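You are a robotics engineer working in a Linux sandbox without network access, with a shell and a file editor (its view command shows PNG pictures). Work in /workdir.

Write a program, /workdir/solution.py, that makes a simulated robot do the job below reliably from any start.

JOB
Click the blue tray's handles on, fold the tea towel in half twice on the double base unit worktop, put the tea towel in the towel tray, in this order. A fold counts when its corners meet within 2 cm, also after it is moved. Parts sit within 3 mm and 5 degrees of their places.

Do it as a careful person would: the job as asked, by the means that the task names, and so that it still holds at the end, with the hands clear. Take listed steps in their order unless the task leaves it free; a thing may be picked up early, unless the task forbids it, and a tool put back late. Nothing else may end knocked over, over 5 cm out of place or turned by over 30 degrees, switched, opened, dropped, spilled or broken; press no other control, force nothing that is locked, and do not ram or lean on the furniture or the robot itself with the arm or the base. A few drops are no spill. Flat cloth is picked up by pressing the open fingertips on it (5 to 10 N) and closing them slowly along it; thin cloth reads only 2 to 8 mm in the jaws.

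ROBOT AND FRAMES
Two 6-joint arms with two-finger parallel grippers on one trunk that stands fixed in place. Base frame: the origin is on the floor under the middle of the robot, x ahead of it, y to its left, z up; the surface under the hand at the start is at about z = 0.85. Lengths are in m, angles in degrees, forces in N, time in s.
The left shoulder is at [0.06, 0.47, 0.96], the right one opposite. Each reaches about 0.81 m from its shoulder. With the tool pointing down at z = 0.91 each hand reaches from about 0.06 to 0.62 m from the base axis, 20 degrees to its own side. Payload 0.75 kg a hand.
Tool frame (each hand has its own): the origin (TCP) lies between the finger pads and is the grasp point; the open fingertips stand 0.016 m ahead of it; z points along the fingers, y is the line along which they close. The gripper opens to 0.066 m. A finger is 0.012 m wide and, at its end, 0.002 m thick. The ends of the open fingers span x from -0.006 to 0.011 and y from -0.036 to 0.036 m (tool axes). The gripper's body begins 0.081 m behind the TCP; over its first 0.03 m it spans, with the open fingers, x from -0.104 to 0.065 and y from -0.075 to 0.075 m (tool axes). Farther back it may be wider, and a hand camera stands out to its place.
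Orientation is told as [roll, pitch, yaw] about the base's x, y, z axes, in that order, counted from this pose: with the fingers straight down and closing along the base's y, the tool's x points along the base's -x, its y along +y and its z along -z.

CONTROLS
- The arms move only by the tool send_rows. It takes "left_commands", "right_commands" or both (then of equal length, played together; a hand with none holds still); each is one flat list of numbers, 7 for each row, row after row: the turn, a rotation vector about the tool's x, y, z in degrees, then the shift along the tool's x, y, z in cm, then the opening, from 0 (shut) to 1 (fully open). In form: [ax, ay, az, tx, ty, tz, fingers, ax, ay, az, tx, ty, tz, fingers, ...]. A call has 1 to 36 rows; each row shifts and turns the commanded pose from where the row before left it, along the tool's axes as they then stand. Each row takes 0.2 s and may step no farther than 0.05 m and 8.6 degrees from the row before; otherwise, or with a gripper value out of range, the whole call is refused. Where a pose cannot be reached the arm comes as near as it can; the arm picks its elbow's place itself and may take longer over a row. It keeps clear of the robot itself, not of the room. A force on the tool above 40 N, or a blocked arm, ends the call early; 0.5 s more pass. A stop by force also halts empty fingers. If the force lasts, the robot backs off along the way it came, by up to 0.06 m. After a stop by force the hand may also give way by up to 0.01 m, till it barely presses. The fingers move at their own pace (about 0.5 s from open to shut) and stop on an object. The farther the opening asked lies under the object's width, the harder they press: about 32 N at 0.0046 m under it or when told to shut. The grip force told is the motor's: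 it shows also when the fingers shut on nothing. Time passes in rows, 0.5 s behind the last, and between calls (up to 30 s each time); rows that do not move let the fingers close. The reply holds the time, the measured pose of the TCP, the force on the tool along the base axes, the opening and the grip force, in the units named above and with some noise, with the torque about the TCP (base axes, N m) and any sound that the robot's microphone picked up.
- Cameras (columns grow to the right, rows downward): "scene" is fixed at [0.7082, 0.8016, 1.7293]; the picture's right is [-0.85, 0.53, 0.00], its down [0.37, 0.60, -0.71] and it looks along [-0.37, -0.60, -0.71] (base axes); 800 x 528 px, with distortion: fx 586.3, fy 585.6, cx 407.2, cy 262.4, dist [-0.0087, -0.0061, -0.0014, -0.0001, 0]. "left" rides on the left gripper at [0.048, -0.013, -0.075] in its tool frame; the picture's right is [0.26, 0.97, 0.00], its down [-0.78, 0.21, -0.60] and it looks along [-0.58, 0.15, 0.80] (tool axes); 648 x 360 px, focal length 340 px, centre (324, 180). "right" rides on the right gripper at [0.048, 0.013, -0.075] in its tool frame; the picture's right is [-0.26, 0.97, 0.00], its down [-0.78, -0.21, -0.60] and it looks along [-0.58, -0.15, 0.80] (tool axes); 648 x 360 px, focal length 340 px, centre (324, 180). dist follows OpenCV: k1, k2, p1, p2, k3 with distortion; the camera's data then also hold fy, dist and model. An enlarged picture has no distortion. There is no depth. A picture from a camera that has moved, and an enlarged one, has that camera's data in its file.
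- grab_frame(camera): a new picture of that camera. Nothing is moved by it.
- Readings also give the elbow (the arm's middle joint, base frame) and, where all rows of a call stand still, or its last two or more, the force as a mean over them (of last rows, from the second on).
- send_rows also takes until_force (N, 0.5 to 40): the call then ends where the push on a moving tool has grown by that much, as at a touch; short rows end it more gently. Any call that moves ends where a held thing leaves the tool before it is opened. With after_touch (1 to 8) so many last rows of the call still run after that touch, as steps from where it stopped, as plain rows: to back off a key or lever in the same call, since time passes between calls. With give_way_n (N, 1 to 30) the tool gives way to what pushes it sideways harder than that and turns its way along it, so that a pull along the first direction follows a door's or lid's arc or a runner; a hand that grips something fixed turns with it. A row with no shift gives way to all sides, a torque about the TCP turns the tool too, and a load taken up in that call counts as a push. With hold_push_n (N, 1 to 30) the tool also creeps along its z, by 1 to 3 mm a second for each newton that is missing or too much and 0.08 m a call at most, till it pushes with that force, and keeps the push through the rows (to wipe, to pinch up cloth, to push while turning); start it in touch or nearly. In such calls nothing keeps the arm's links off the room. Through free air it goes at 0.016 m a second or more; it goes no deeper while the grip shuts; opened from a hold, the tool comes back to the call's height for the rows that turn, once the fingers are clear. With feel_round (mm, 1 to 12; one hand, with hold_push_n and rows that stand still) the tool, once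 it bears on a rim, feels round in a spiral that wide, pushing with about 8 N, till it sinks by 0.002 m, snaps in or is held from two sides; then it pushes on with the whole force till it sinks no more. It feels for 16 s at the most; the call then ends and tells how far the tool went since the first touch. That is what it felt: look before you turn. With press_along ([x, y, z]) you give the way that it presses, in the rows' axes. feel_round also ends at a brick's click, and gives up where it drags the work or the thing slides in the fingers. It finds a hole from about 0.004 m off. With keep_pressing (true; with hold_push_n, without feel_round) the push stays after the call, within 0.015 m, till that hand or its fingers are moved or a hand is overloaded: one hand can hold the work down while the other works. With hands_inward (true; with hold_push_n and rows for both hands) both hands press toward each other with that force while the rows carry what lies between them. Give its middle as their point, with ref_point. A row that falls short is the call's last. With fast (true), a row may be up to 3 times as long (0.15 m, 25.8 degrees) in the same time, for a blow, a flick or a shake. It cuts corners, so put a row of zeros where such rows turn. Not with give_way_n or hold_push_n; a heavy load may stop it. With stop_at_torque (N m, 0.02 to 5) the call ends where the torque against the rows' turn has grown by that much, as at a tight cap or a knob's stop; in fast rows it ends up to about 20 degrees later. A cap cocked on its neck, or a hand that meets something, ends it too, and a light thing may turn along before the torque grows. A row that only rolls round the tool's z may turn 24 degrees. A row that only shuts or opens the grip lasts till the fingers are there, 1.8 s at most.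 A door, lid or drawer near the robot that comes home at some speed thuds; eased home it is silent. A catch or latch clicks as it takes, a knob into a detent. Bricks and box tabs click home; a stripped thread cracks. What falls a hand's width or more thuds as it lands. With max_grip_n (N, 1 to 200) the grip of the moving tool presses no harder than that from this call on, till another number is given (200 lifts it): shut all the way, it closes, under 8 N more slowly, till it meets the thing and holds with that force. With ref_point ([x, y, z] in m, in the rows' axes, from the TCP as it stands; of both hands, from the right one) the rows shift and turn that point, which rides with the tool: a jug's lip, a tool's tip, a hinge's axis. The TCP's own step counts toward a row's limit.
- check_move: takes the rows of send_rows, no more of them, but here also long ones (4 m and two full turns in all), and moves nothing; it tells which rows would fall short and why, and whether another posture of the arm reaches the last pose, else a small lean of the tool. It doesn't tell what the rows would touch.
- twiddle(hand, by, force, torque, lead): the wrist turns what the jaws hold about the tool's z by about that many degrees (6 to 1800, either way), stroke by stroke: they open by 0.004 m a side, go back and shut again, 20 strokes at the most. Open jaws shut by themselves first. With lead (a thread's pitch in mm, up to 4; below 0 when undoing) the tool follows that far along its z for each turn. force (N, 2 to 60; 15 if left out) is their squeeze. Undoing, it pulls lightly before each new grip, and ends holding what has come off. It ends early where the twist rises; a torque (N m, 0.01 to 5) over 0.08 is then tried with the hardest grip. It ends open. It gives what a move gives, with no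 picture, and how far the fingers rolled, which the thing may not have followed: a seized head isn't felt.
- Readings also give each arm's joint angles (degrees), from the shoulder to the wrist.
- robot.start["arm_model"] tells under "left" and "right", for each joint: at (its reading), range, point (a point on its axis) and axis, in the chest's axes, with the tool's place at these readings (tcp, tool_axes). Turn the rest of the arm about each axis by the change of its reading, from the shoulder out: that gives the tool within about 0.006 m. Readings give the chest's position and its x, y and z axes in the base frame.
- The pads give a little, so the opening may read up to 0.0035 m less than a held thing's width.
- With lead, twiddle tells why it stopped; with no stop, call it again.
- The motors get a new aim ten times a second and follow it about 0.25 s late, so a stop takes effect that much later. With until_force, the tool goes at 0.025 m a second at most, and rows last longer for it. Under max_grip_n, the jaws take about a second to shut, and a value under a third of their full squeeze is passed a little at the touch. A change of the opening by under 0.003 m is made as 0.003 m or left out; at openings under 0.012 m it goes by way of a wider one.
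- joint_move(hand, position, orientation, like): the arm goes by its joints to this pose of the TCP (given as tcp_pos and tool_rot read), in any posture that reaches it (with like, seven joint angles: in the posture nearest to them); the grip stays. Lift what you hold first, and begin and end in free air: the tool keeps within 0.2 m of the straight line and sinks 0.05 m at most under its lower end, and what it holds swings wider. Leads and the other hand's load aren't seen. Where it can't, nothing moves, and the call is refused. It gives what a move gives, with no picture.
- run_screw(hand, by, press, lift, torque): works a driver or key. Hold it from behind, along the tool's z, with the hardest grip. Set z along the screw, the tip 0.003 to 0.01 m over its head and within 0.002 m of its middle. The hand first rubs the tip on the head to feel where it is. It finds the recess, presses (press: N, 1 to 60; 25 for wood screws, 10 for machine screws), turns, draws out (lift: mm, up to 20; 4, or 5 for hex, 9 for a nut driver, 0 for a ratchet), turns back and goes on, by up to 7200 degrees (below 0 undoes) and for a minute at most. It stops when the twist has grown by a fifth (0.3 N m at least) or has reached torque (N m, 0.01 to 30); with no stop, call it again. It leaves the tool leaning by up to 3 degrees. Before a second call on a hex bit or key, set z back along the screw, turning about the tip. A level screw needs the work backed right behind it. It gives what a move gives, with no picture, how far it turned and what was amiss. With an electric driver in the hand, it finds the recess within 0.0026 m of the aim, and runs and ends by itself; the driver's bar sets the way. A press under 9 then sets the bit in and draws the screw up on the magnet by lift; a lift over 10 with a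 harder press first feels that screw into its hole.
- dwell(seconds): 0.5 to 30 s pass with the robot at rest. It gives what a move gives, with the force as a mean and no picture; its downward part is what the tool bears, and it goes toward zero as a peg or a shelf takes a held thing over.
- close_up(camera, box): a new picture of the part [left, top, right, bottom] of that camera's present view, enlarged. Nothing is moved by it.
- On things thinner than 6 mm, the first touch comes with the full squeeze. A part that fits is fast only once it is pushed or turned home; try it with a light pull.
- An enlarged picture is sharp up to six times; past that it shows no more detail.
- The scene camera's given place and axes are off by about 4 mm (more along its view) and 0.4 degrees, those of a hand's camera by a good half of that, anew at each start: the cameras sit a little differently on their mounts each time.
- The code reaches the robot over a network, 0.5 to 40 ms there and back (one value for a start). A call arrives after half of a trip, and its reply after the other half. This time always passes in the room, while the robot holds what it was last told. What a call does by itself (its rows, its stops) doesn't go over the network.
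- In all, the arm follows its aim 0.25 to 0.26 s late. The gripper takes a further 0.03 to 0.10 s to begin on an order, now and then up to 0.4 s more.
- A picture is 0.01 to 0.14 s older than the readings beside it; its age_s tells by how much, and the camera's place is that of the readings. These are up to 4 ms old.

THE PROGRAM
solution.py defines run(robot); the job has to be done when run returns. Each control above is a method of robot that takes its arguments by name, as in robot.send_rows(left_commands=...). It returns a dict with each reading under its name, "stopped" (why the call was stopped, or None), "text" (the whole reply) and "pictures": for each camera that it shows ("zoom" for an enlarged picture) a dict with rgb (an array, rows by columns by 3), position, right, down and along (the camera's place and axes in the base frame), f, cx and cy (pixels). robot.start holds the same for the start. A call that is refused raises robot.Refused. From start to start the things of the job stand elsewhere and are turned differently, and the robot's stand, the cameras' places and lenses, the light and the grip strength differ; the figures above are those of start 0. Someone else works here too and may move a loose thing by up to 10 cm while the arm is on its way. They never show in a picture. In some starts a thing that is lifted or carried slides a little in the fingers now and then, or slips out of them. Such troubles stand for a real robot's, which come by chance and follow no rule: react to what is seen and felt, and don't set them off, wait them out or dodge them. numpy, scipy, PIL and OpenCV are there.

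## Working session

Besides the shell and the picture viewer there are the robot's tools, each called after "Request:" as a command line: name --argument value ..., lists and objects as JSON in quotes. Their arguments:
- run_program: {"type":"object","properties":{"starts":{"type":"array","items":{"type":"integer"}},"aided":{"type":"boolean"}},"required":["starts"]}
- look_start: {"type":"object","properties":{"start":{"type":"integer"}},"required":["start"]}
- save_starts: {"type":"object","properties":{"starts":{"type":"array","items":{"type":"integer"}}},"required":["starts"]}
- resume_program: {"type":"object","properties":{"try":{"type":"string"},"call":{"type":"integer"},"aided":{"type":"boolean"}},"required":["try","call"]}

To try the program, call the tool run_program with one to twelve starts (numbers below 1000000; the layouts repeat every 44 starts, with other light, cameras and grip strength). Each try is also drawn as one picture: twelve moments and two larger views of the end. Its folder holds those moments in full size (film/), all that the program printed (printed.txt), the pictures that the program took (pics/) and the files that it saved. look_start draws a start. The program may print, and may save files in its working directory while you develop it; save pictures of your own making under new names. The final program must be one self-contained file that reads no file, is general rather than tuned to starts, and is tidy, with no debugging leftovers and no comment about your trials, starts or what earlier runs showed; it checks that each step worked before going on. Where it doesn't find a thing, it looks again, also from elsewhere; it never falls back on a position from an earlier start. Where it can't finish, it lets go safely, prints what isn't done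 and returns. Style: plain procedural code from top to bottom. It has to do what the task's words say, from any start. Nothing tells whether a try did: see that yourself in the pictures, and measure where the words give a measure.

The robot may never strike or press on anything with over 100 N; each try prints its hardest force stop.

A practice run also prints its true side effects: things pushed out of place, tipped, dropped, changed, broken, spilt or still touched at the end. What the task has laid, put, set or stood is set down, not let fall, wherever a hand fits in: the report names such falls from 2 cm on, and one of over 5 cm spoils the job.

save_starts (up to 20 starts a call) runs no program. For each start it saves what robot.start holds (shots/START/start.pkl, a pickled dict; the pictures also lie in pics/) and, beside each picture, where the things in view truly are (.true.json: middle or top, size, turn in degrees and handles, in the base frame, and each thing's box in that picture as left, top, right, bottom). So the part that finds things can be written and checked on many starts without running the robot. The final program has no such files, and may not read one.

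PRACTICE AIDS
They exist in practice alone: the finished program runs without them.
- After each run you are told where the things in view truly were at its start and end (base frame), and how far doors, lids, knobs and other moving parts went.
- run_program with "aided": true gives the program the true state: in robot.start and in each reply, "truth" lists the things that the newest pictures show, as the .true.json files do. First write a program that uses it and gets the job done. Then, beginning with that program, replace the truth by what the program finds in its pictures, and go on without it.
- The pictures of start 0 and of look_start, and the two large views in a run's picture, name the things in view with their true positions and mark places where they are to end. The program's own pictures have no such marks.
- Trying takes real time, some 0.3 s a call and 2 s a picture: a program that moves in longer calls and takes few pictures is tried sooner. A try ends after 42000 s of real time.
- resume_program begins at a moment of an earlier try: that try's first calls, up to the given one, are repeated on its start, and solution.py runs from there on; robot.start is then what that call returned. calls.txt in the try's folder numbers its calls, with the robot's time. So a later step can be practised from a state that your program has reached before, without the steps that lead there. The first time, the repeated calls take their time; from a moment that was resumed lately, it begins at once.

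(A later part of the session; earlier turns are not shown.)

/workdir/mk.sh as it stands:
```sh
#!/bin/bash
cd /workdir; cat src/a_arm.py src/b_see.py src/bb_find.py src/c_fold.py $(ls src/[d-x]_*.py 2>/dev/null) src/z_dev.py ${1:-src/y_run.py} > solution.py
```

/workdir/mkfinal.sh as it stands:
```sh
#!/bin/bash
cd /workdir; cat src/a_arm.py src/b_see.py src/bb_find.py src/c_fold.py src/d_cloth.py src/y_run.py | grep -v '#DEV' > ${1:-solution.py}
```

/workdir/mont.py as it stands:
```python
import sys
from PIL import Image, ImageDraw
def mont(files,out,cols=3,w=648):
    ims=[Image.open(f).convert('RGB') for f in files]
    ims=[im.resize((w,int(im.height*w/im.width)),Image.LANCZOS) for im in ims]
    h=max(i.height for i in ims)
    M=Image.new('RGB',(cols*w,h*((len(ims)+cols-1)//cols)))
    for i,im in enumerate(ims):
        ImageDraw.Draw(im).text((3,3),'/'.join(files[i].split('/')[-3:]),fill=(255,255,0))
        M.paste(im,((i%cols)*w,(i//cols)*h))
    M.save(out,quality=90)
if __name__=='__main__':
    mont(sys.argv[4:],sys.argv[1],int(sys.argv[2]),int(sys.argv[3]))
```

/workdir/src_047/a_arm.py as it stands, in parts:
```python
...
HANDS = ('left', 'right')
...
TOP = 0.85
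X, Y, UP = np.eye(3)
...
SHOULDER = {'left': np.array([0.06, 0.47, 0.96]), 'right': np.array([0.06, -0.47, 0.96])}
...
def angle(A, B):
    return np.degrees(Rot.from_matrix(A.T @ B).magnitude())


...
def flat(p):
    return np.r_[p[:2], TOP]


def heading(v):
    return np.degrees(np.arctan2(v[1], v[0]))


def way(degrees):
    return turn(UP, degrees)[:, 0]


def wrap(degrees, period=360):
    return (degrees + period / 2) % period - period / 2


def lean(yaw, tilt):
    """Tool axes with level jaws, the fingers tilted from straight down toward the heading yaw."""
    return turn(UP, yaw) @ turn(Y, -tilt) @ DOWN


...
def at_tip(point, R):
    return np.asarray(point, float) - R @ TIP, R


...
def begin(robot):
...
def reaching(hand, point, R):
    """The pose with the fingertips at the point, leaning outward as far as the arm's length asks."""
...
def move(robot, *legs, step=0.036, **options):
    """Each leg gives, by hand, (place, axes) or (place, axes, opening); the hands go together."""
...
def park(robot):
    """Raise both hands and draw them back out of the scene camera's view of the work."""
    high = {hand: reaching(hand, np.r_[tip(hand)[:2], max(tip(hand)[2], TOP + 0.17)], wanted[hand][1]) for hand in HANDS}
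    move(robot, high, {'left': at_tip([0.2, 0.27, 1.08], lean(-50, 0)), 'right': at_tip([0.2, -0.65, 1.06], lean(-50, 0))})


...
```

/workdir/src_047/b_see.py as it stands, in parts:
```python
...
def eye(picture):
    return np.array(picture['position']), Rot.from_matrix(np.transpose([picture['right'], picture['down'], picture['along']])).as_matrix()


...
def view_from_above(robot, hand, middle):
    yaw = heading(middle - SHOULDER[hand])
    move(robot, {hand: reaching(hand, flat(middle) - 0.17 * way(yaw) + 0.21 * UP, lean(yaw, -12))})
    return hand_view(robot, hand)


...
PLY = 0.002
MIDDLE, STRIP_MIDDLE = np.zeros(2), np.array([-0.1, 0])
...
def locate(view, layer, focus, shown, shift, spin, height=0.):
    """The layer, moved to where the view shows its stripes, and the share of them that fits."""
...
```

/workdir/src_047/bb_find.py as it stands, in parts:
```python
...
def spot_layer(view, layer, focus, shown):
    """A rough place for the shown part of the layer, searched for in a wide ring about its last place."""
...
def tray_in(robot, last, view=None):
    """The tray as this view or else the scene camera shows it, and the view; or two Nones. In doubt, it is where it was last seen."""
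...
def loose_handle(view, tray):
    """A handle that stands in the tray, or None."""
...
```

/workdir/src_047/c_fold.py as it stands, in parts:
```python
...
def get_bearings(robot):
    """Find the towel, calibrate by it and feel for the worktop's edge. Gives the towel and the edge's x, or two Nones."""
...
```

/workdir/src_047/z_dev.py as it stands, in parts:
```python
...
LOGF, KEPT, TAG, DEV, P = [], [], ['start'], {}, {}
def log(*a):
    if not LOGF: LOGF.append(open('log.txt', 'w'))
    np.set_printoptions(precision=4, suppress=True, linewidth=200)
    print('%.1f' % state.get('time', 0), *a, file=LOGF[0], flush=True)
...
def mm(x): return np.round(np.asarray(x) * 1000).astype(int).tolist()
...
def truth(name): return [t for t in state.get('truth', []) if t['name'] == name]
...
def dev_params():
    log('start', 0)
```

View /workdir/v/m.png

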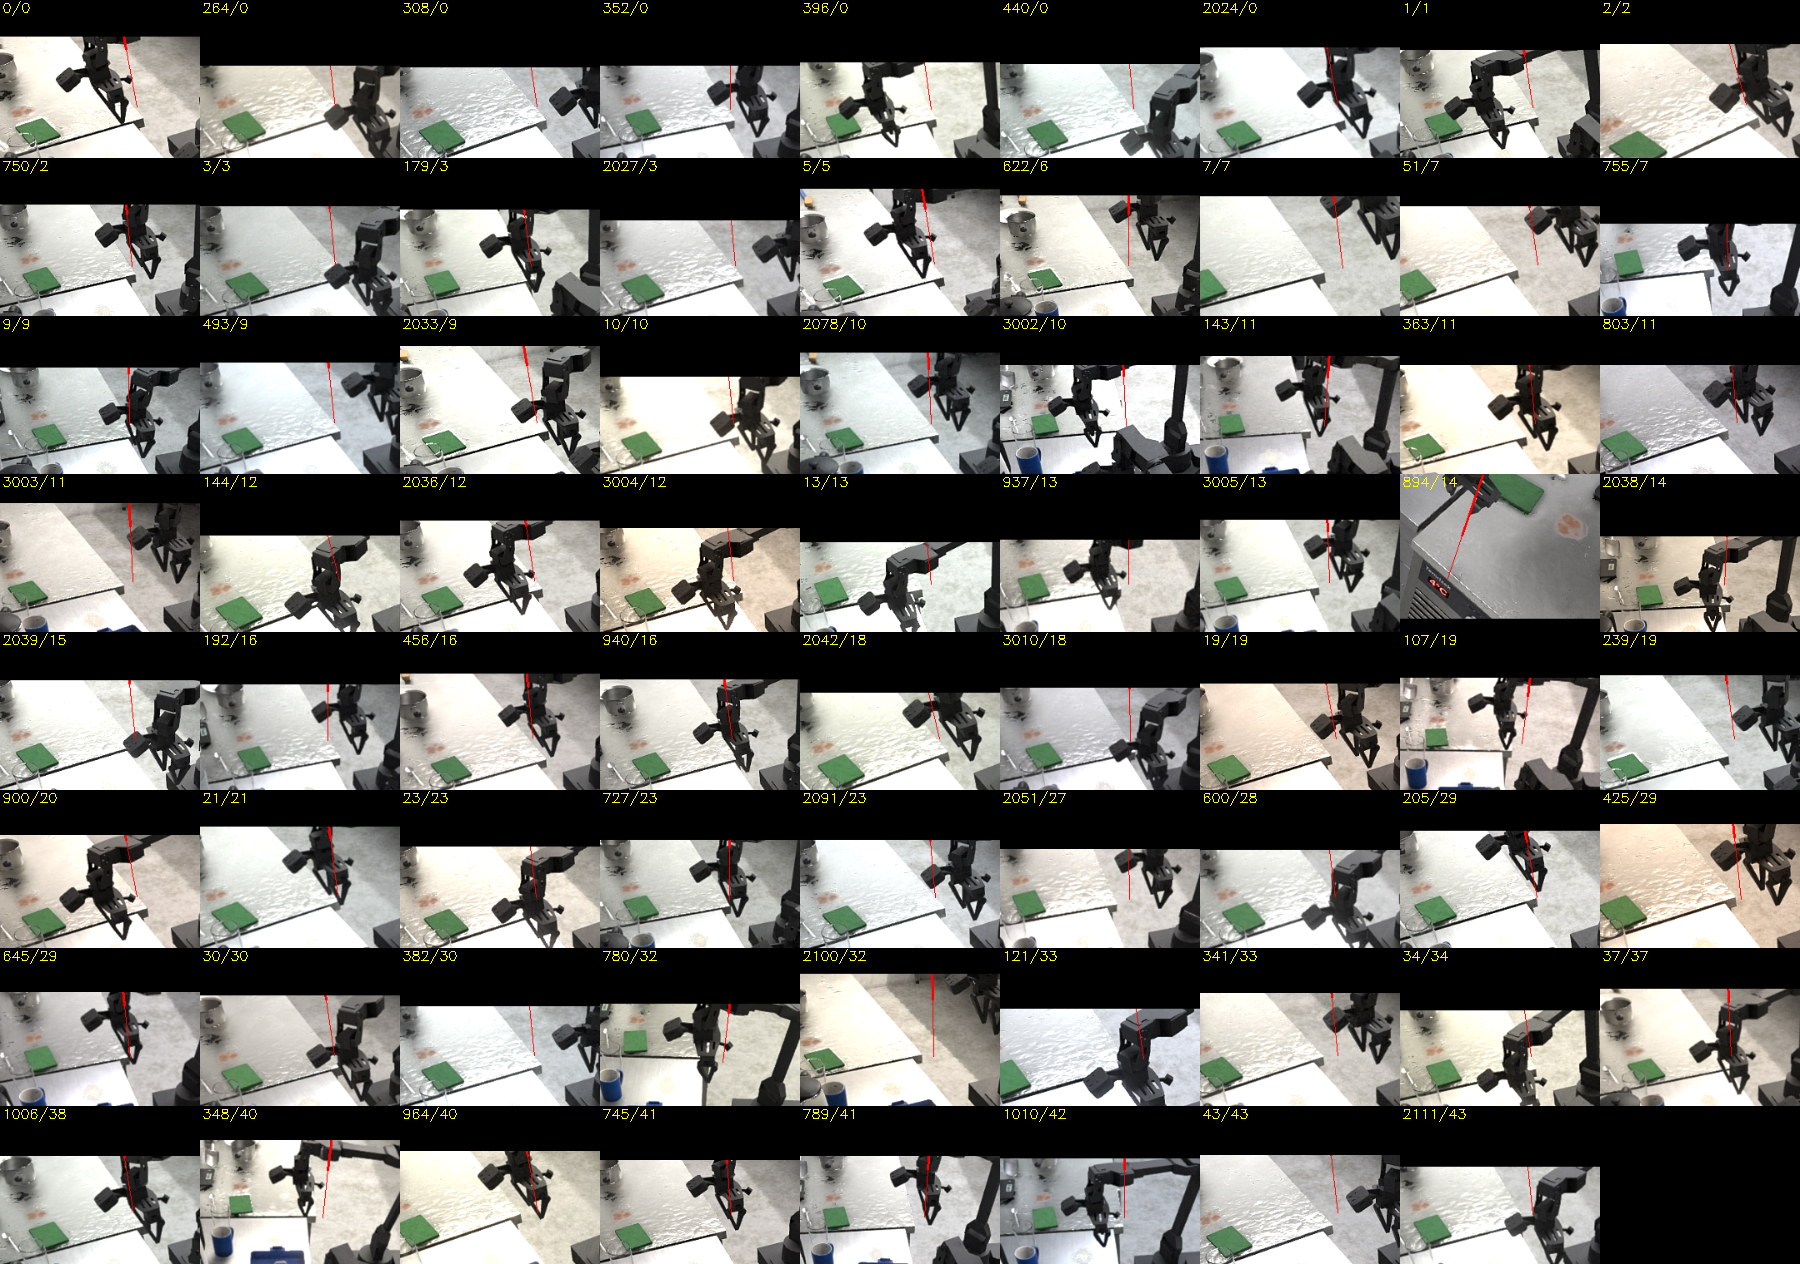

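```bash
cd /workdir && python - <<'EOF'
def sub(path, a, b):
    s=open(path).read(); assert s.count(a)==1,(path,a,s.count(a)); open(path,'w').write(s.replace(a,b))
sub('src/a_arm.py',"at_tip([0.2, -0.65, 1.06], lean(-50, 0))","at_tip([0.2, -0.82, 1.08], lean(-50, 0))")
sub('src/b_see.py',"""    yaw = heading(middle - SHOULDER[hand])
    move(robot, {hand: reaching(hand, flat(middle) - 0.17 * way(yaw) + 0.21 * UP, lean(yaw, -12))})
""","""    \"\"\"A picture from the hand's camera, with the jaws open so that they hide little.\"\"\"
    yaw = heading(middle - SHOULDER[hand])
    move(robot, {hand: (*reaching(hand, flat(middle) - 0.17 * way(yaw) + 0.21 * UP, lean(yaw, -12)), 1.)})
""")
EOF
cat > exp_see.py <<'EOF'


def run(robot):
    begin(robot)
    dev_params()
    park(robot)
    towel, edge = get_bearings(robot)
    if towel is None:
        log('NO BEARINGS'); return
    def report(tag, tray, view):
        t = truth('towel tray')[0]; off = DEV['offset']
        if tray is None: log('TEST', tag, 'no tray'); return
        handle = loose_handle(view, tray)
        log('TEST', tag, 'tray', mm(tray[0] - t['centre'] - off)[:2], round(wrap(heading(tray[1][:, 0]) - t['yaw'], 180), 1), 'handle', handle and min((mm(handle[0] - h['centre'] - off)[:2] for h in truth('tray handle')), key=np.linalg.norm))
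    TAG[0] = 'tray'
    tray, view = tray_in(robot, None); report('scene', tray, view)
    for y in (-0.25, -0.45):
        TAG[0] = 'above'
        report('hand%.2f' % y, *tray_in(robot, None, view_from_above(robot, 'right', np.array([0.44, y, TOP]))))
    if tray: report('handat', *tray_in(robot, tray, view_from_above(robot, 'right', tray[0])))
    park(robot)
    for hand in HANDS:
        TAG[0] = 'towelabove'
        layer = np.array([0.45, 0.05, TOP + PLY]), np.eye(3)
        view = view_from_above(robot, hand, layer[0])
        guess = spot_layer(view, layer, MIDDLE, everywhere)
        park(robot)
        seen, share = locate(view, guess, MIDDLE, everywhere, 0.01, 5)
        log('TEST towel', hand, round(share, 2), mm(seen[0] - towel[0]), mm(seen[0] - guess[0]), round(angle(seen[1], towel[1]), 1))
EOF
./mk.sh; LIM=0.008 python dry.py 0 7 14 16 23 32 35 40; git --version >/dev/null 2>&1; cp solution.py /tmp/dev048.py; cat src_047/a_arm.py src_047/b_see.py src/bb_find.py src/c_fold.py src/d_cloth.py src/z_dev.py src/y_run.py > solution.py; echo OLD; LIM=0.008 python dry.py 0 7 14 16 23 32 35 40; ./mk.sh exp_see.py; tail -5 solution.py
```

```text
-- 0 calls 108 t 235
    singular left 5 #82 fold_again/carry_over; tray right 2 #105 lay_in_tray
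-- 7 calls 112 t 236
    bowl left 6 #67 fold_once/carry_over; bowl left 7 #68 fold_once/lay_down; singular left 4 #82 take_strip_end/take; singular right 6 #82 take_strip_end/take; singular left 7 #86 fold_again/carry_over; tray right 2 #109 lay_in_tray
-- 14 calls 108 t 239
    tray right 2 #65 fold_once/lay_down; tray right 5 #71 take_strip_end/slide; singular left 1 #82 fold_again/carry_over; tray right 3 #84 fold_again/lay_down; tray right 1 #105 lay_in_tray
-- 16 calls 108 t 235
    singular left 2 #82 fold_again/carry_over; tray right 2 #106 lay_in_tray
-- 23 calls 108 t 237
    singular left 5 #82 fold_again/carry_over; tray right 2 #106 lay_in_tray
-- 32 calls 112 t 236
    singular left 4 #82 take_strip_end/take; singular right 6 #82 take_strip_end/take; singular left 7 #86 fold_again/carry_over; tray right 2 #109 lay_in_tray
-- 35 calls 108 t 238
    kettle right 3 #25 fit_handles/set_on_tongue; kettle right 3 #27 fit_handles/press_home/snapped; kettle right 3 #29 fit_handles/press_home/leave_handle; singular left 7 #82 fold_again/carry_over; tray right 7 #84 fold_again/lay_down; tray right 2 #105 lay_in_tray
-- 40 calls 112 t 235
    singular left 4 #82 take_strip_end/take; singular right 6 #82 take_strip_end/take; singular left 7 #86 fold_again/carry_over; tray right 2 #109 lay_in_tray
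OLD
-- 0 calls 108 t 226
    singular left 5 #82 fold_again/carry_over; tray right 2 #105 lay_in_tray
-- 7 calls 112 t 228
    bowl left 6 #67 fold_once/carry_over; bowl left 7 #68 fold_once/lay_down; singular left 4 #82 take_strip_end/take; singular right 6 #82 take_strip_end/take; singular left 7 #86 fold_again/carry_over; tray right 2 #109 lay_in_tray
-- 14 calls 108 t 229
    tray right 2 #65 fold_once/lay_down; tray right 5 #71 take_strip_end/slide; singular left 1 #82 fold_again/carry_over; tray right 3 #84 fold_again/lay_down; tray right 1 #105 lay_in_tray
-- 16 calls 108 t 225
    singular left 2 #82 fold_again/carry_over; tray right 2 #105 lay_in_tray
-- 23 calls 108 t 232
    singular left 5 #82 fold_again/carry_over; tray right 2 #105 lay_in_tray
-- 32 calls 112 t 228
    singular left 4 #82 take_strip_end/take; singular right 6 #82 take_strip_end/take; singular left 7 #86 fold_again/carry_over; tray right 2 #110 lay_in_tray
-- 35 calls 108 t 233
    kettle right 3 #25 fit_handles/set_on_tongue; kettle right 3 #27 fit_handles/press_home/snapped; kettle right 3 #30 fit_handles/press_home/leave_handle; singular left 7 #82 fold_again/carry_over; tray right 7 #84 fold_again/lay_down; tray right 2 #106 lay_in_tray
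-- 40 calls 112 t 227
    singular left 4 #82 take_strip_end/take; singular right 6 #82 take_strip_end/take; singular left 7 #86 fold_again/carry_over; tray right 2 #109 lay_in_tray
        view = view_from_above(robot, hand, layer[0])
        guess = spot_layer(view, layer, MIDDLE, everywhere)
        park(robot)
        seen, share = locate(view, guess, MIDDLE, everywhere, 0.01, 5)
        log('TEST towel', hand, round(share, 2), mm(seen[0] - towel[0]), mm(seen[0] - guess[0]), round(angle(seen[1], towel[1]), 1))
```

Request:
run_program --starts '[4005,27,894,324,241,1007,2048,35]' --aided true

```text
start 4005: the program ran to its end; ended at 76 s after 48 calls; force stops 0; side effects: none; picture: runs/048_start4005/film.png
truly, at the start (base frame, m): towel tray middle [0.4, -0.301, 0.876], turned -88.0 degrees; tray handle middle [0.388, -0.247, 0.877], turned -92.0 degrees; tray handle middle [0.391, -0.337, 0.877], turned -84.0 degrees; tea towel middle [0.424, 0.088, 0.851], its own corners [[0.252, 0.273, 0.855], [0.277, -0.09, 0.854], [0.577, -0.086, 0.852], [0.553, 0.277, 0.851]], 100% lying open; double base unit worktop top [0.598, 0.235, 0.85], turned -90.0 degrees; cloth tray top [0.4, -0.301, 0.854], turned -88.0 degrees; kettle switch middle [0.6, -0.319, 0.888], turned to 0.0 degrees (shut 0.0, open 14.0); mug middle [0.59, -0.49, 0.897], turned -120.0 degrees; steel mixing bowl middle [0.43, 0.44, 0.912], turned -90.0 degrees
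truly, at the end (base frame, m): towel tray middle [0.4, -0.301, 0.876], turned -88.0 degrees; tray handle middle [0.388, -0.247, 0.877], turned -92.0 degrees; tray handle middle [0.391, -0.337, 0.877], turned -84.0 degrees; tea towel middle [0.424, 0.088, 0.851], its own corners [[0.252, 0.273, 0.855], [0.277, -0.09, 0.854], [0.577, -0.086, 0.852], [0.553, 0.277, 0.851]], 100% lying open; double base unit worktop top [0.598, 0.235, 0.85], turned -90.0 degrees; cloth tray top [0.4, -0.301, 0.854], turned -88.0 degrees; steel mixing bowl middle [0.43, 0.44, 0.912], turned -90.0 degrees
truly, parts that move: kettle switch turns from 0 (shut) to 14 (open) degrees: 0 at the start, 0 to 0 on the way, 0 at the end; food waste caddy lid turns from 0 (shut) to 108 (open) degrees: -0 at the start, -0 to -0 on the way, -0 at the end; food waste caddy handle turns from -94 (shut) to 94 (open) degrees: -94 at the start, -94 to -94 on the way, -94 at the end; right double base unit door turns from 0 (shut) to 108 (open) degrees: 0 at the start, 0 to 0 on the way, 0 at the end; top drawer slides from 0 (shut) to 565 (open) mm: 0 at the start, 0 to 0 on the way, 0 at the end

start 27: the program ran to its end; ended at 81 s after 53 calls; force stops 0; side effects: none; picture: runs/048_start27/film.png
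truly, at the start (base frame, m): towel tray middle [0.437, -0.371, 0.876], turned -84.0 degrees; tray handle middle [0.421, -0.317, 0.877], turned -88.0 degrees; tray handle middle [0.431, -0.407, 0.877], turned -80.0 degrees; tea towel middle [0.48, 0.042, 0.851], its own corners [[0.299, 0.218, 0.855], [0.342, -0.142, 0.854], [0.642, -0.124, 0.852], [0.6, 0.237, 0.851]], 100% lying open; double base unit worktop top [0.648, 0.185, 0.85], turned -90.0 degrees; cloth tray top [0.437, -0.371, 0.854], turned -84.0 degrees; steel mixing bowl middle [0.48, 0.39, 0.912], turned -90.0 degrees; kettle switch middle [0.65, -0.369, 0.888], turned to 0.0 degrees (shut 0.0, open 14.0); mug middle [0.64, -0.54, 0.897], turned -120.0 degrees; kettle lid middle [0.759, -0.353, 1.065], turned to -0.0 degrees (shut 0.0, open 82.0); electric kettle middle [0.749, -0.38, 0.964], turned -110.0 degrees; top drawer middle [0.578, -0.475, 0.726], slid to 0.0 (shut 0.0, open 0.565); food waste caddy lid middle [0.779, 0.38, 1.045], turned to -0.0 degrees (shut 0.0, open 108.0); kettle base middle [0.76, -0.35, 0.861], turned -110.0 degrees; food waste caddy middle [0.78, 0.38, 0.944], turned -90.0 degrees; tumbler middle [0.67, -0.7, 0.896], turned -90.0 degrees
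truly, at the end (base frame, m): towel tray middle [0.437, -0.371, 0.876], turned -84.0 degrees; tray handle middle [0.421, -0.317, 0.877], turned -88.0 degrees; tray handle middle [0.431, -0.407, 0.877], turned -80.0 degrees; tea towel middle [0.48, 0.042, 0.851], its own corners [[0.299, 0.218, 0.855], [0.342, -0.142, 0.854], [0.642, -0.124, 0.852], [0.6, 0.237, 0.851]], 100% lying open; double base unit worktop top [0.648, 0.185, 0.85], turned -90.0 degrees; cloth tray top [0.437, -0.371, 0.854], turned -84.0 degrees; steel mixing bowl middle [0.48, 0.39, 0.912], turned -90.0 degrees
truly, parts that move: kettle switch turns from 0 (shut) to 14 (open) degrees: 0 at the start, 0 to 0 on the way, 0 at the end; kettle lid turns from 0 (shut) to 82 (open) degrees: -0 at the start, -0 to -0 on the way, -0 at the end; top drawer slides from 0 (shut) to 565 (open) mm: 0 at the start, 0 to 0 on the way, 0 at the end; food waste caddy lid turns from 0 (shut) to 108 (open) degrees: -0 at the start, -0 to -0 on the way, -0 at the end; food waste caddy handle turns from -94 (shut) to 94 (open) degrees: -94 at the start, -94 to -94 on the way, -94 at the end; right double base unit door turns from 0 (shut) to 108 (open) degrees: 0 at the start, 0 to 0 on the way, 0 at the end

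start 894: the program ran to its end; ended at 77 s after 50 calls; force stops 0; side effects: none; picture: runs/048_start894/film.png
truly, at the start (base frame, m): towel tray middle [0.42, -0.204, 0.876], turned 93.0 degrees; tray handle middle [0.432, -0.259, 0.877], turned 89.0 degrees; tray handle middle [0.428, -0.169, 0.877], turned 97.0 degrees; tea towel middle [0.45, 0.138, 0.851], its own corners [[0.278, 0.323, 0.855], [0.303, -0.04, 0.854], [0.603, -0.036, 0.852], [0.579, 0.327, 0.851]], 100% lying open; double base unit worktop top [0.598, 0.285, 0.85], turned -90.0 degrees; cloth tray top [0.42, -0.204, 0.854], turned 93.0 degrees; tumbler middle [0.62, -0.6, 0.896], turned -90.0 degrees
truly, at the end (base frame, m): towel tray middle [0.42, -0.204, 0.876], turned 93.0 degrees; tray handle middle [0.432, -0.259, 0.877], turned 89.0 degrees; tray handle middle [0.428, -0.169, 0.877], turned 97.0 degrees; tea towel middle [0.45, 0.138, 0.851], its own corners [[0.278, 0.323, 0.855], [0.303, -0.04, 0.854], [0.603, -0.036, 0.852], [0.579, 0.327, 0.851]], 100% lying open; double base unit worktop top [0.598, 0.285, 0.85], turned -90.0 degrees; cloth tray top [0.42, -0.204, 0.854], turned 93.0 degrees; steel mixing bowl middle [0.43, 0.49, 0.912], turned -90.0 degrees
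truly, parts that move: kettle switch turns from 0 (shut) to 14 (open) degrees: 0 at the start, 0 to 0 on the way, 0 at the end; food waste caddy lid turns from 0 (shut) to 108 (open) degrees: -0 at the start, -0 to -0 on the way, -0 at the end; right double base unit door turns from 0 (shut) to 108 (open) degrees: 0 at the start, 0 to 0 on the way, 0 at the end; kettle lid turns from 0 (shut) to 82 (open) degrees: -0 at the start, -0 to -0 on the way, -0 at the end; food waste caddy handle turns from -94 (shut) to 94 (open) degrees: -94 at the start, -94 to -94 on the way, -94 at the end; top drawer slides from 0 (shut) to 565 (open) mm: 0 at the start, 0 to 0 on the way, 0 at the end

start 324: the program ran to its end; ended at 76 s after 49 calls; force stops 0; side effects: none; picture: runs/048_start324/film.png
truly, at the start (base frame, m): towel tray middle [0.389, -0.316, 0.876], turned 98.0 degrees; tray handle middle [0.407, -0.37, 0.877], turned 94.0 degrees; tray handle middle [0.394, -0.28, 0.877], turned 102.0 degrees; tea towel middle [0.431, 0.144, 0.851], its own corners [[0.268, 0.337, 0.855], [0.275, -0.026, 0.854], [0.576, -0.036, 0.852], [0.569, 0.327, 0.851]], 100% lying open; double base unit worktop top [0.598, 0.285, 0.85], turned -90.0 degrees; cloth tray top [0.389, -0.316, 0.854], turned 98.0 degrees; mug middle [0.59, -0.44, 0.897], turned -120.0 degrees; kettle switch middle [0.6, -0.269, 0.888], turned to 0.0 degrees (shut 0.0, open 14.0); kettle lid middle [0.709, -0.253, 1.065], turned to -0.0 degrees (shut 0.0, open 82.0); tumbler middle [0.62, -0.6, 0.896], turned -90.0 degrees; electric kettle middle [0.699, -0.28, 0.964], turned -110.0 degrees; top drawer middle [0.528, -0.375, 0.726], slid to 0.0 (shut 0.0, open 0.565);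 kettle base middle [0.71, -0.25, 0.861], turned -110.0 degrees; printed measuring jug middle [0.81, -0.55, 0.922], turned -70.0 degrees
truly, at the end (base frame, m): towel tray middle [0.389, -0.316, 0.876], turned 98.0 degrees; tray handle middle [0.407, -0.37, 0.877], turned 94.0 degrees; tray handle middle [0.394, -0.28, 0.877], turned 102.0 degrees; tea towel middle [0.431, 0.144, 0.851], its own corners [[0.268, 0.337, 0.855], [0.275, -0.026, 0.854], [0.576, -0.036, 0.852], [0.569, 0.327, 0.851]], 100% lying open; double base unit worktop top [0.598, 0.285, 0.85], turned -90.0 degrees; cloth tray top [0.389, -0.316, 0.854], turned 98.0 degrees; steel mixing bowl middle [0.43, 0.49, 0.912], turned -90.0 degrees
truly, parts that move: kettle switch turns from 0 (shut) to 14 (open) degrees: 0 at the start, 0 to 0 on the way, 0 at the end; kettle lid turns from 0 (shut) to 82 (open) degrees: -0 at the start, -0 to -0 on the way, -0 at the end; top drawer slides from 0 (shut) to 565 (open) mm: 0 at the start, 0 to 0 on the way, 0 at the end; right double base unit door turns from 0 (shut) to 108 (open) degrees: 0 at the start, 0 to 0 on the way, 0 at the end; food waste caddy lid turns from 0 (shut) to 108 (open) degrees: -0 at the start, -0 to -0 on the way, -0 at the end; food waste caddy handle turns from -94 (shut) to 94 (open) degrees: -94 at the start, -94 to -94 on the way, -94 at the end

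start 241: the program ran to its end; ended at 76 s after 48 calls; force stops 0; side effects: none; picture: runs/048_start241/film.png
truly, at the start (base frame, m): towel tray middle [0.382, -0.345, 0.876], turned -93.0 degrees; tray handle middle [0.375, -0.289, 0.877], turned -97.0 degrees; tray handle middle [0.37, -0.379, 0.877], turned -89.0 degrees; tea towel middle [0.445, 0.045, 0.851], its own corners [[0.285, 0.24, 0.855], [0.287, -0.123, 0.854], [0.586, -0.138, 0.852], [0.586, 0.225, 0.851]], 100% lying open; double base unit worktop top [0.598, 0.185, 0.85], turned -90.0 degrees; cloth tray top [0.382, -0.345, 0.854], turned -93.0 degrees; steel mixing bowl middle [0.43, 0.39, 0.912], turned -90.0 degrees; kettle switch middle [0.6, -0.369, 0.888], turned to 0.0 degrees (shut 0.0, open 14.0); food waste caddy lid middle [0.729, 0.38, 1.045], turned to -0.0 degrees (shut 0.0, open 108.0); mug middle [0.59, -0.54, 0.897], turned -120.0 degrees; food waste caddy middle [0.73, 0.38, 0.944], turned -90.0 degrees; electric kettle middle [0.699, -0.38, 0.964], turned -110.0 degrees; kettle base middle [0.71, -0.35, 0.861], turned -110.0 degrees; top drawer middle [0.528, -0.475, 0.726], slid to 0.0 (shut 0.0, open 0.565); food waste caddy handle middle [0.824, 0.38, 1.003], turned to -94.0 degrees (shut -94.0, open 94.0)
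truly, at the end (base frame, m): towel tray middle [0.382, -0.345, 0.876], turned -93.0 degrees; tray handle middle [0.375, -0.289, 0.877], turned -97.0 degrees; tray handle middle [0.37, -0.379, 0.877], turned -89.0 degrees; tea towel middle [0.445, 0.045, 0.851], its own corners [[0.285, 0.24, 0.855], [0.287, -0.123, 0.854], [0.586, -0.138, 0.852], [0.586, 0.225, 0.851]], 100% lying open; double base unit worktop top [0.598, 0.185, 0.85], turned -90.0 degrees; cloth tray top [0.382, -0.345, 0.854], turned -93.0 degrees; steel mixing bowl middle [0.43, 0.39, 0.912], turned -90.0 degrees
truly, parts that move: kettle switch turns from 0 (shut) to 14 (open) degrees: 0 at the start, 0 to 0 on the way, 0 at the end; food waste caddy lid turns from 0 (shut) to 108 (open) degrees: -0 at the start, -0 to -0 on the way, -0 at the end; top drawer slides from 0 (shut) to 565 (open) mm: 0 at the start, 0 to 0 on the way, 0 at the end; food waste caddy handle turns from -94 (shut) to 94 (open) degrees: -94 at the start, -94 to -94 on the way, -94 at the end; right double base unit door turns from 0 (shut) to 108 (open) degrees: 0 at the start, 0 to 0 on the way, 0 at the end

start 1007: the program ran to its end; ended at 76 s after 47 calls; force stops 0; side effects: none; picture: runs/048_start1007/film.png
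truly, at the start (base frame, m): towel tray middle [0.422, -0.287, 0.876], turned 171.0 degrees; tray handle middle [0.478, -0.286, 0.877], turned 167.0 degrees; tray handle middle [0.389, -0.272, 0.877], turned 175.0 degrees; tea towel middle [0.45, 0.038, 0.851], its own corners [[0.278, 0.223, 0.855], [0.303, -0.14, 0.854], [0.603, -0.136, 0.852], [0.579, 0.227, 0.851]], 100% lying open; double base unit worktop top [0.598, 0.185, 0.85], turned -90.0 degrees; cloth tray top [0.422, -0.287, 0.854], turned 171.0 degrees; steel mixing bowl middle [0.43, 0.39, 0.912], turned -90.0 degrees; kettle switch middle [0.6, -0.369, 0.888], turned to 0.0 degrees (shut 0.0, open 14.0); mug middle [0.59, -0.54, 0.897], turned -120.0 degrees; kettle lid middle [0.709, -0.353, 1.065], turned to -0.0 degrees (shut 0.0, open 82.0); food waste caddy lid middle [0.729, 0.38, 1.045], turned to -0.0 degrees (shut 0.0, open 108.0); electric kettle middle [0.699, -0.38, 0.964], turned -110.0 degrees; food waste caddy middle [0.73, 0.38, 0.944], turned -90.0 degrees; top drawer middle [0.528, -0.475, 0.726], slid to 0.0 (shut 0.0, open 0.565); kettle base middle [0.71, -0.35, 0.861], turned -110.0 degrees; tumbler middle [0.62, -0.7, 0.896], turned -90.0 degrees
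truly, at the end (base frame, m): towel tray middle [0.422, -0.287, 0.876], turned 171.0 degrees; tray handle middle [0.478, -0.286, 0.877], turned 167.0 degrees; tray handle middle [0.389, -0.272, 0.877], turned 175.0 degrees; tea towel middle [0.45, 0.038, 0.851], its own corners [[0.278, 0.223, 0.855], [0.303, -0.14, 0.854], [0.603, -0.136, 0.852], [0.579, 0.227, 0.851]], 100% lying open; double base unit worktop top [0.598, 0.185, 0.85], turned -90.0 degrees; cloth tray top [0.422, -0.287, 0.854], turned 171.0 degrees; steel mixing bowl middle [0.43, 0.39, 0.912], turned -90.0 degrees
truly, parts that move: kettle switch turns from 0 (shut) to 14 (open) degrees: 0 at the start, 0 to 0 on the way, 0 at the end; kettle lid turns from 0 (shut) to 82 (open) degrees: -0 at the start, -0 to -0 on the way, -0 at the end; food waste caddy lid turns from 0 (shut) to 108 (open) degrees: -0 at the start, -0 to -0 on the way, -0 at the end; top drawer slides from 0 (shut) to 565 (open) mm: 0 at the start, 0 to 0 on the way, 0 at the end; right double base unit door turns from 0 (shut) to 108 (open) degrees: 0 at the start, 0 to 0 on the way, 0 at the end; food waste caddy handle turns from -94 (shut) to 94 (open) degrees: -94 at the start, -94 to -94 on the way, -94 at the end

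start 2048: the program ran to its end; ended at 79 s after 49 calls; force stops 0; side effects: none; picture: runs/048_start2048/film.png
truly, at the start (base frame, m): towel tray middle [0.382, -0.271, 0.876], turned -89.0 degrees; tray handle middle [0.372, -0.216, 0.877], turned -93.0 degrees; tray handle middle [0.373, -0.306, 0.877], turned -85.0 degrees; tea towel middle [0.428, 0.099, 0.851], its own corners [[0.262, 0.289, 0.855], [0.275, -0.074, 0.854], [0.576, -0.079, 0.852], [0.563, 0.284, 0.851]], 100% lying open; double base unit worktop top [0.598, 0.235, 0.85], turned -90.0 degrees; cloth tray top [0.382, -0.271, 0.854], turned -89.0 degrees; kettle switch middle [0.6, -0.319, 0.888], turned to 0.0 degrees (shut 0.0, open 14.0); kettle lid middle [0.709, -0.304, 1.065], turned to -0.0 degrees (shut 0.0, open 82.0); steel mixing bowl middle [0.43, 0.44, 0.912], turned -90.0 degrees
truly, at the end (base frame, m): towel tray middle [0.382, -0.271, 0.876], turned -89.0 degrees; tray handle middle [0.372, -0.216, 0.877], turned -93.0 degrees; tray handle middle [0.373, -0.306, 0.877], turned -85.0 degrees; tea towel middle [0.428, 0.099, 0.851], its own corners [[0.262, 0.289, 0.855], [0.275, -0.074, 0.854], [0.576, -0.079, 0.852], [0.563, 0.284, 0.851]], 100% lying open; double base unit worktop top [0.598, 0.235, 0.85], turned -90.0 degrees; cloth tray top [0.382, -0.271, 0.854], turned -89.0 degrees; steel mixing bowl middle [0.43, 0.44, 0.912], turned -90.0 degrees
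truly, parts that move: kettle switch turns from 0 (shut) to 14 (open) degrees: 0 at the start, 0 to 0 on the way, 0 at the end; kettle lid turns from 0 (shut) to 82 (open) degrees: -0 at the start, -0 to -0 on the way, -0 at the end; food waste caddy lid turns from 0 (shut) to 108 (open) degrees: -0 at the start, -0 to -0 on the way, -0 at the end; food waste caddy handle turns from -94 (shut) to 94 (open) degrees: -94 at the start, -94 to -94 on the way, -94 at the end; top drawer slides from 0 (shut) to 565 (open) mm: 0 at the start, 0 to 0 on the way, 0 at the end

start 35: the program ran to its end; ended at 80 s after 49 calls; force stops 0; side effects: none; picture: runs/048_start35/film.png
truly, at the start (base frame, m): towel tray middle [0.434, -0.261, 0.876], turned 0.0 degrees; tray handle middle [0.379, -0.271, 0.877], turned -4.0 degrees; tray handle middle [0.469, -0.271, 0.877], turned 4.0 degrees; tea towel middle [0.475, 0.077, 0.851], its own corners [[0.302, 0.261, 0.855], [0.329, -0.102, 0.854], [0.629, -0.095, 0.852], [0.603, 0.267, 0.851]], 100% lying open; double base unit worktop top [0.598, 0.235, 0.85], turned -90.0 degrees; cloth tray top [0.434, -0.261, 0.854], turned 0.0 degrees; kettle switch middle [0.6, -0.319, 0.888], turned to 0.0 degrees (shut 0.0, open 14.0); kettle lid middle [0.709, -0.304, 1.065], turned to -0.0 degrees (shut 0.0, open 82.0); mug middle [0.59, -0.49, 0.897], turned -120.0 degrees; electric kettle middle [0.699, -0.33, 0.964], turned -110.0 degrees; kettle base middle [0.71, -0.3, 0.861], turned -110.0 degrees
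truly, at the end (base frame, m): towel tray middle [0.434, -0.261, 0.876], turned 0.0 degrees; tray handle middle [0.379, -0.271, 0.877], turned -4.0 degrees; tray handle middle [0.469, -0.271, 0.877], turned 4.0 degrees; tea towel middle [0.475, 0.077, 0.851], its own corners [[0.302, 0.261, 0.855], [0.329, -0.102, 0.854], [0.629, -0.095, 0.852], [0.603, 0.267, 0.851]], 100% lying open; double base unit worktop top [0.598, 0.235, 0.85], turned -90.0 degrees; cloth tray top [0.434, -0.261, 0.854], turned 0.0 degrees; steel mixing bowl middle [0.43, 0.44, 0.912], turned -90.0 degrees
truly, parts that move: kettle switch turns from 0 (shut) to 14 (open) degrees: 0 at the start, 0 to 0 on the way, 0 at the end; kettle lid turns from 0 (shut) to 82 (open) degrees: -0 at the start, -0 to -0 on the way, -0 at the end; food waste caddy lid turns from 0 (shut) to 108 (open) degrees: -0 at the start, -0 to -0 on the way, -0 at the end; food waste caddy handle turns from -94 (shut) to 94 (open) degrees: -94 at the start, -94 to -94 on the way, -94 at the end; top drawer slides from 0 (shut) to 565 (open) mm: 0 at the start, 0 to 0 on the way, 0 at the end
```

```bash
cd /workdir; ./mkfinal.sh; for d in runs/048_*; do echo "== $d"; grep -E "TEST|STOP|BEARINGS| tray [0-9]| handle [0-9]|find |cal |EDGE" $d/log.txt | cut -d' ' -f2- | tr -s ' ' | tr '\n' ';' | cut -c1-900; echo; done; python mont.py v/m.png 4 450 $(for d in runs/048_*; do ls $d/k*_tray_z.png | tail -1; done) $(for d in runs/048_start{4005,27,894,35}; do ls $d/k*_above_r.png | head -2; done)
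```

```text
== runs/048_start1007
 find here 0.97 [-15, 0, 0];cal [7, 7];EDGE 1; tray 1.0; handle 0.77;TEST scene tray [1, 0] 0.2 handle [1, 1]; tray 0.84; handle 0.75;TEST hand-0.25 tray [2, -1] 0.1 handle [2, -1]; tray 0.71; handle 0.0; handle 0.0; handle 0.0;TEST hand-0.45 tray [2, -2] 0.4 handle None; tray 0.77; handle 0.73;TEST handat tray [2, -2] 0.3 handle [2, -2];TEST towel left 1.0 [0, 0, 0] [1, 0, 0] 0.1;TEST towel right 0.99 [2, 1, 0] [-1, -1, 0] 0.2;

== runs/048_start2048
 find here 0.68 [-33, 34, 0]; find around 0.93 [-35, 54, 0];cal [7, 7];EDGE -1; tray 1.0; handle 0.98;TEST scene tray [0, 1] -0.3 handle [-1, 1]; tray 0.76; handle 1.0;TEST hand-0.25 tray [-3, -1] -0.4 handle [-3, -1]; tray 0.65; handle 0.43; handle 0.0; handle 0.29;TEST hand-0.45 tray [-4, -1] -0.4 handle None; tray 0.85; handle 0.81;TEST handat tray [-4, -1] -0.4 handle [-3, -1];TEST towel left 1.0 [1, 0, 0] [-1, 0, 0] 0.1;TEST towel right 1.0 [1, 1, 0] [-1, 1, 0] 0.1;

== runs/048_start241
 find here 1.0 [-24, -15, 0]; find around 1.0 [-24, -15, 0];cal [7, 7];EDGE 0; tray 0.99; handle 1.0;TEST scene tray [1, 2] -0.2 handle [2, 1]; tray 0.78; handle 0.89;TEST hand-0.25 tray [1, -1] -0.2 handle [1, -1]; tray 0.14;TEST hand-0.45 no tray; tray 0.81; handle 1.0;TEST handat tray [-1, -1] -0.2 handle [0, -2];TEST towel left 1.0 [0, 0, 0] [0, 0, 0] 0.1;TEST towel right 1.0 [2, 0, 0] [0, 0, 0] 0.1;

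== runs/048_start27
 find here 1.0 [22, -4, 0]; find around 1.0 [22, -4, 0];cal [7, 7];EDGE -1; tray 1.0; handle 0.96;TEST scene tray [0, 2] 0.4 handle [1, 2]; tray 0.77; handle 0.62;TEST hand-0.25 tray [1, 3] 0.8 handle [2, 2]; tray 0.61; handle 0.98;TEST hand-0.45 tray [0, -3] 0.4 handle [0, -3]; tray 0.76; handle 1.0;TEST handat tray [1, 1] 1.0 handle [0, 1];TEST towel left 1.0 [1, 0, 0] [1, 0, 0] 0.1;TEST towel right 1.0 [1, 3, 0] [-1, -1, 0] 0.0;

== runs/048_start324
 find here 0.28 [-33, 19, 0]; find around 1.0 [-30, 104, 0];cal [7, 7];EDGE -1; tray 0.98; handle 1.0;TEST scene tray [-1, 0] -0.4 handle [0, 0]; tray 0.68; handle 0.99;TEST hand-0.25 tray [0, -1] -0.4 handle [1, -1]; tray 0.78; handle 0.99;TEST hand-0.45 tray [2, -8] -1.3 handle [0, -7]; tray 0.78; handle 1.0;TEST handat tray [0, -2] -0.2 handle [0, -2];TEST towel left 1.0 [2, -1, 0] [1, -1, 0] 0.1;TEST towel right 0.99 [0, 3, 0] [-2, 1, 0] 0.5;

== runs/048_start35
 find here 0.91 [11, 29, 0]; find around 0.91 [11, 29, 0];cal [7, 7];EDGE 0; tray 0.98; handle 0.99;TEST scene tray [2, 0] 0.1 handle [2, 1]; tray 0.83; handle 0.75;TEST hand-0.25 tray [2, -1] 0.1 handle [2, -1]; tray 0.59; handle 0.0; handle 0.0; handle 0.0;TEST hand-0.45 tray [4, 0] -0.0 handle None; tray 0.82; handle 0.87;TEST handat tray [3, -1] 0.1 handle [3, -1];TEST towel left 0.98 [-1, 0, 0] [0, -1, 0] 0.0;TEST towel right 0.99 [0, 0, 0] [0, 1, 0] 0.1;

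== runs/048_start4005
 find here 0.79 [-50, 38, 0]; find around 0.87 [-51, 41, 0];cal [7, 7];EDGE 0; tray 0.7; handle 0.99;TEST scene tray [-1, 4] 0.4 handle [0, 2]; tray 0.69; handle 1.0;TEST hand-0.25 tray [5, 0] 0.7 handle [4, 0]; tray 0.68; handle 0.0; handle 0.1; handle 0.0;TEST hand-0.45 tray [5, -2] 0.4 handle None; tray 0.81; handle 1.0;TEST handat tray [6, -1] 0.6 handle [5, 1];TEST towel left 1.0 [1, 0, 0] [0, 0, 0] 0.2;TEST towel right 1.0 [1, 1, 0] [0, -2, 0] 0.0;

== runs/048_start894
 find here 0.29 [2, 13, 0]; find around 0.93 [3, 104, 0];cal [7, 7];EDGE 0; tray 0.89; handle 0.82;TEST scene tray [0, -1] -0.4 handle [0, 0]; tray 0.66; handle 0.82;TEST hand-0.25 tray [-1, -1] -0.3 handle [0, 0]; tray 0.0;TEST hand-0.45 no tray; tray 0.88; handle 0.99;TEST handat tray [-1, -1] -0.3 handle [0, 0];TEST towel left 0.99 [0, 0, 0] [-1, 0, 0] 0.2;TEST towel right 0.95 [-1, 0, 0] [0, -2, 0] 0.2;
```

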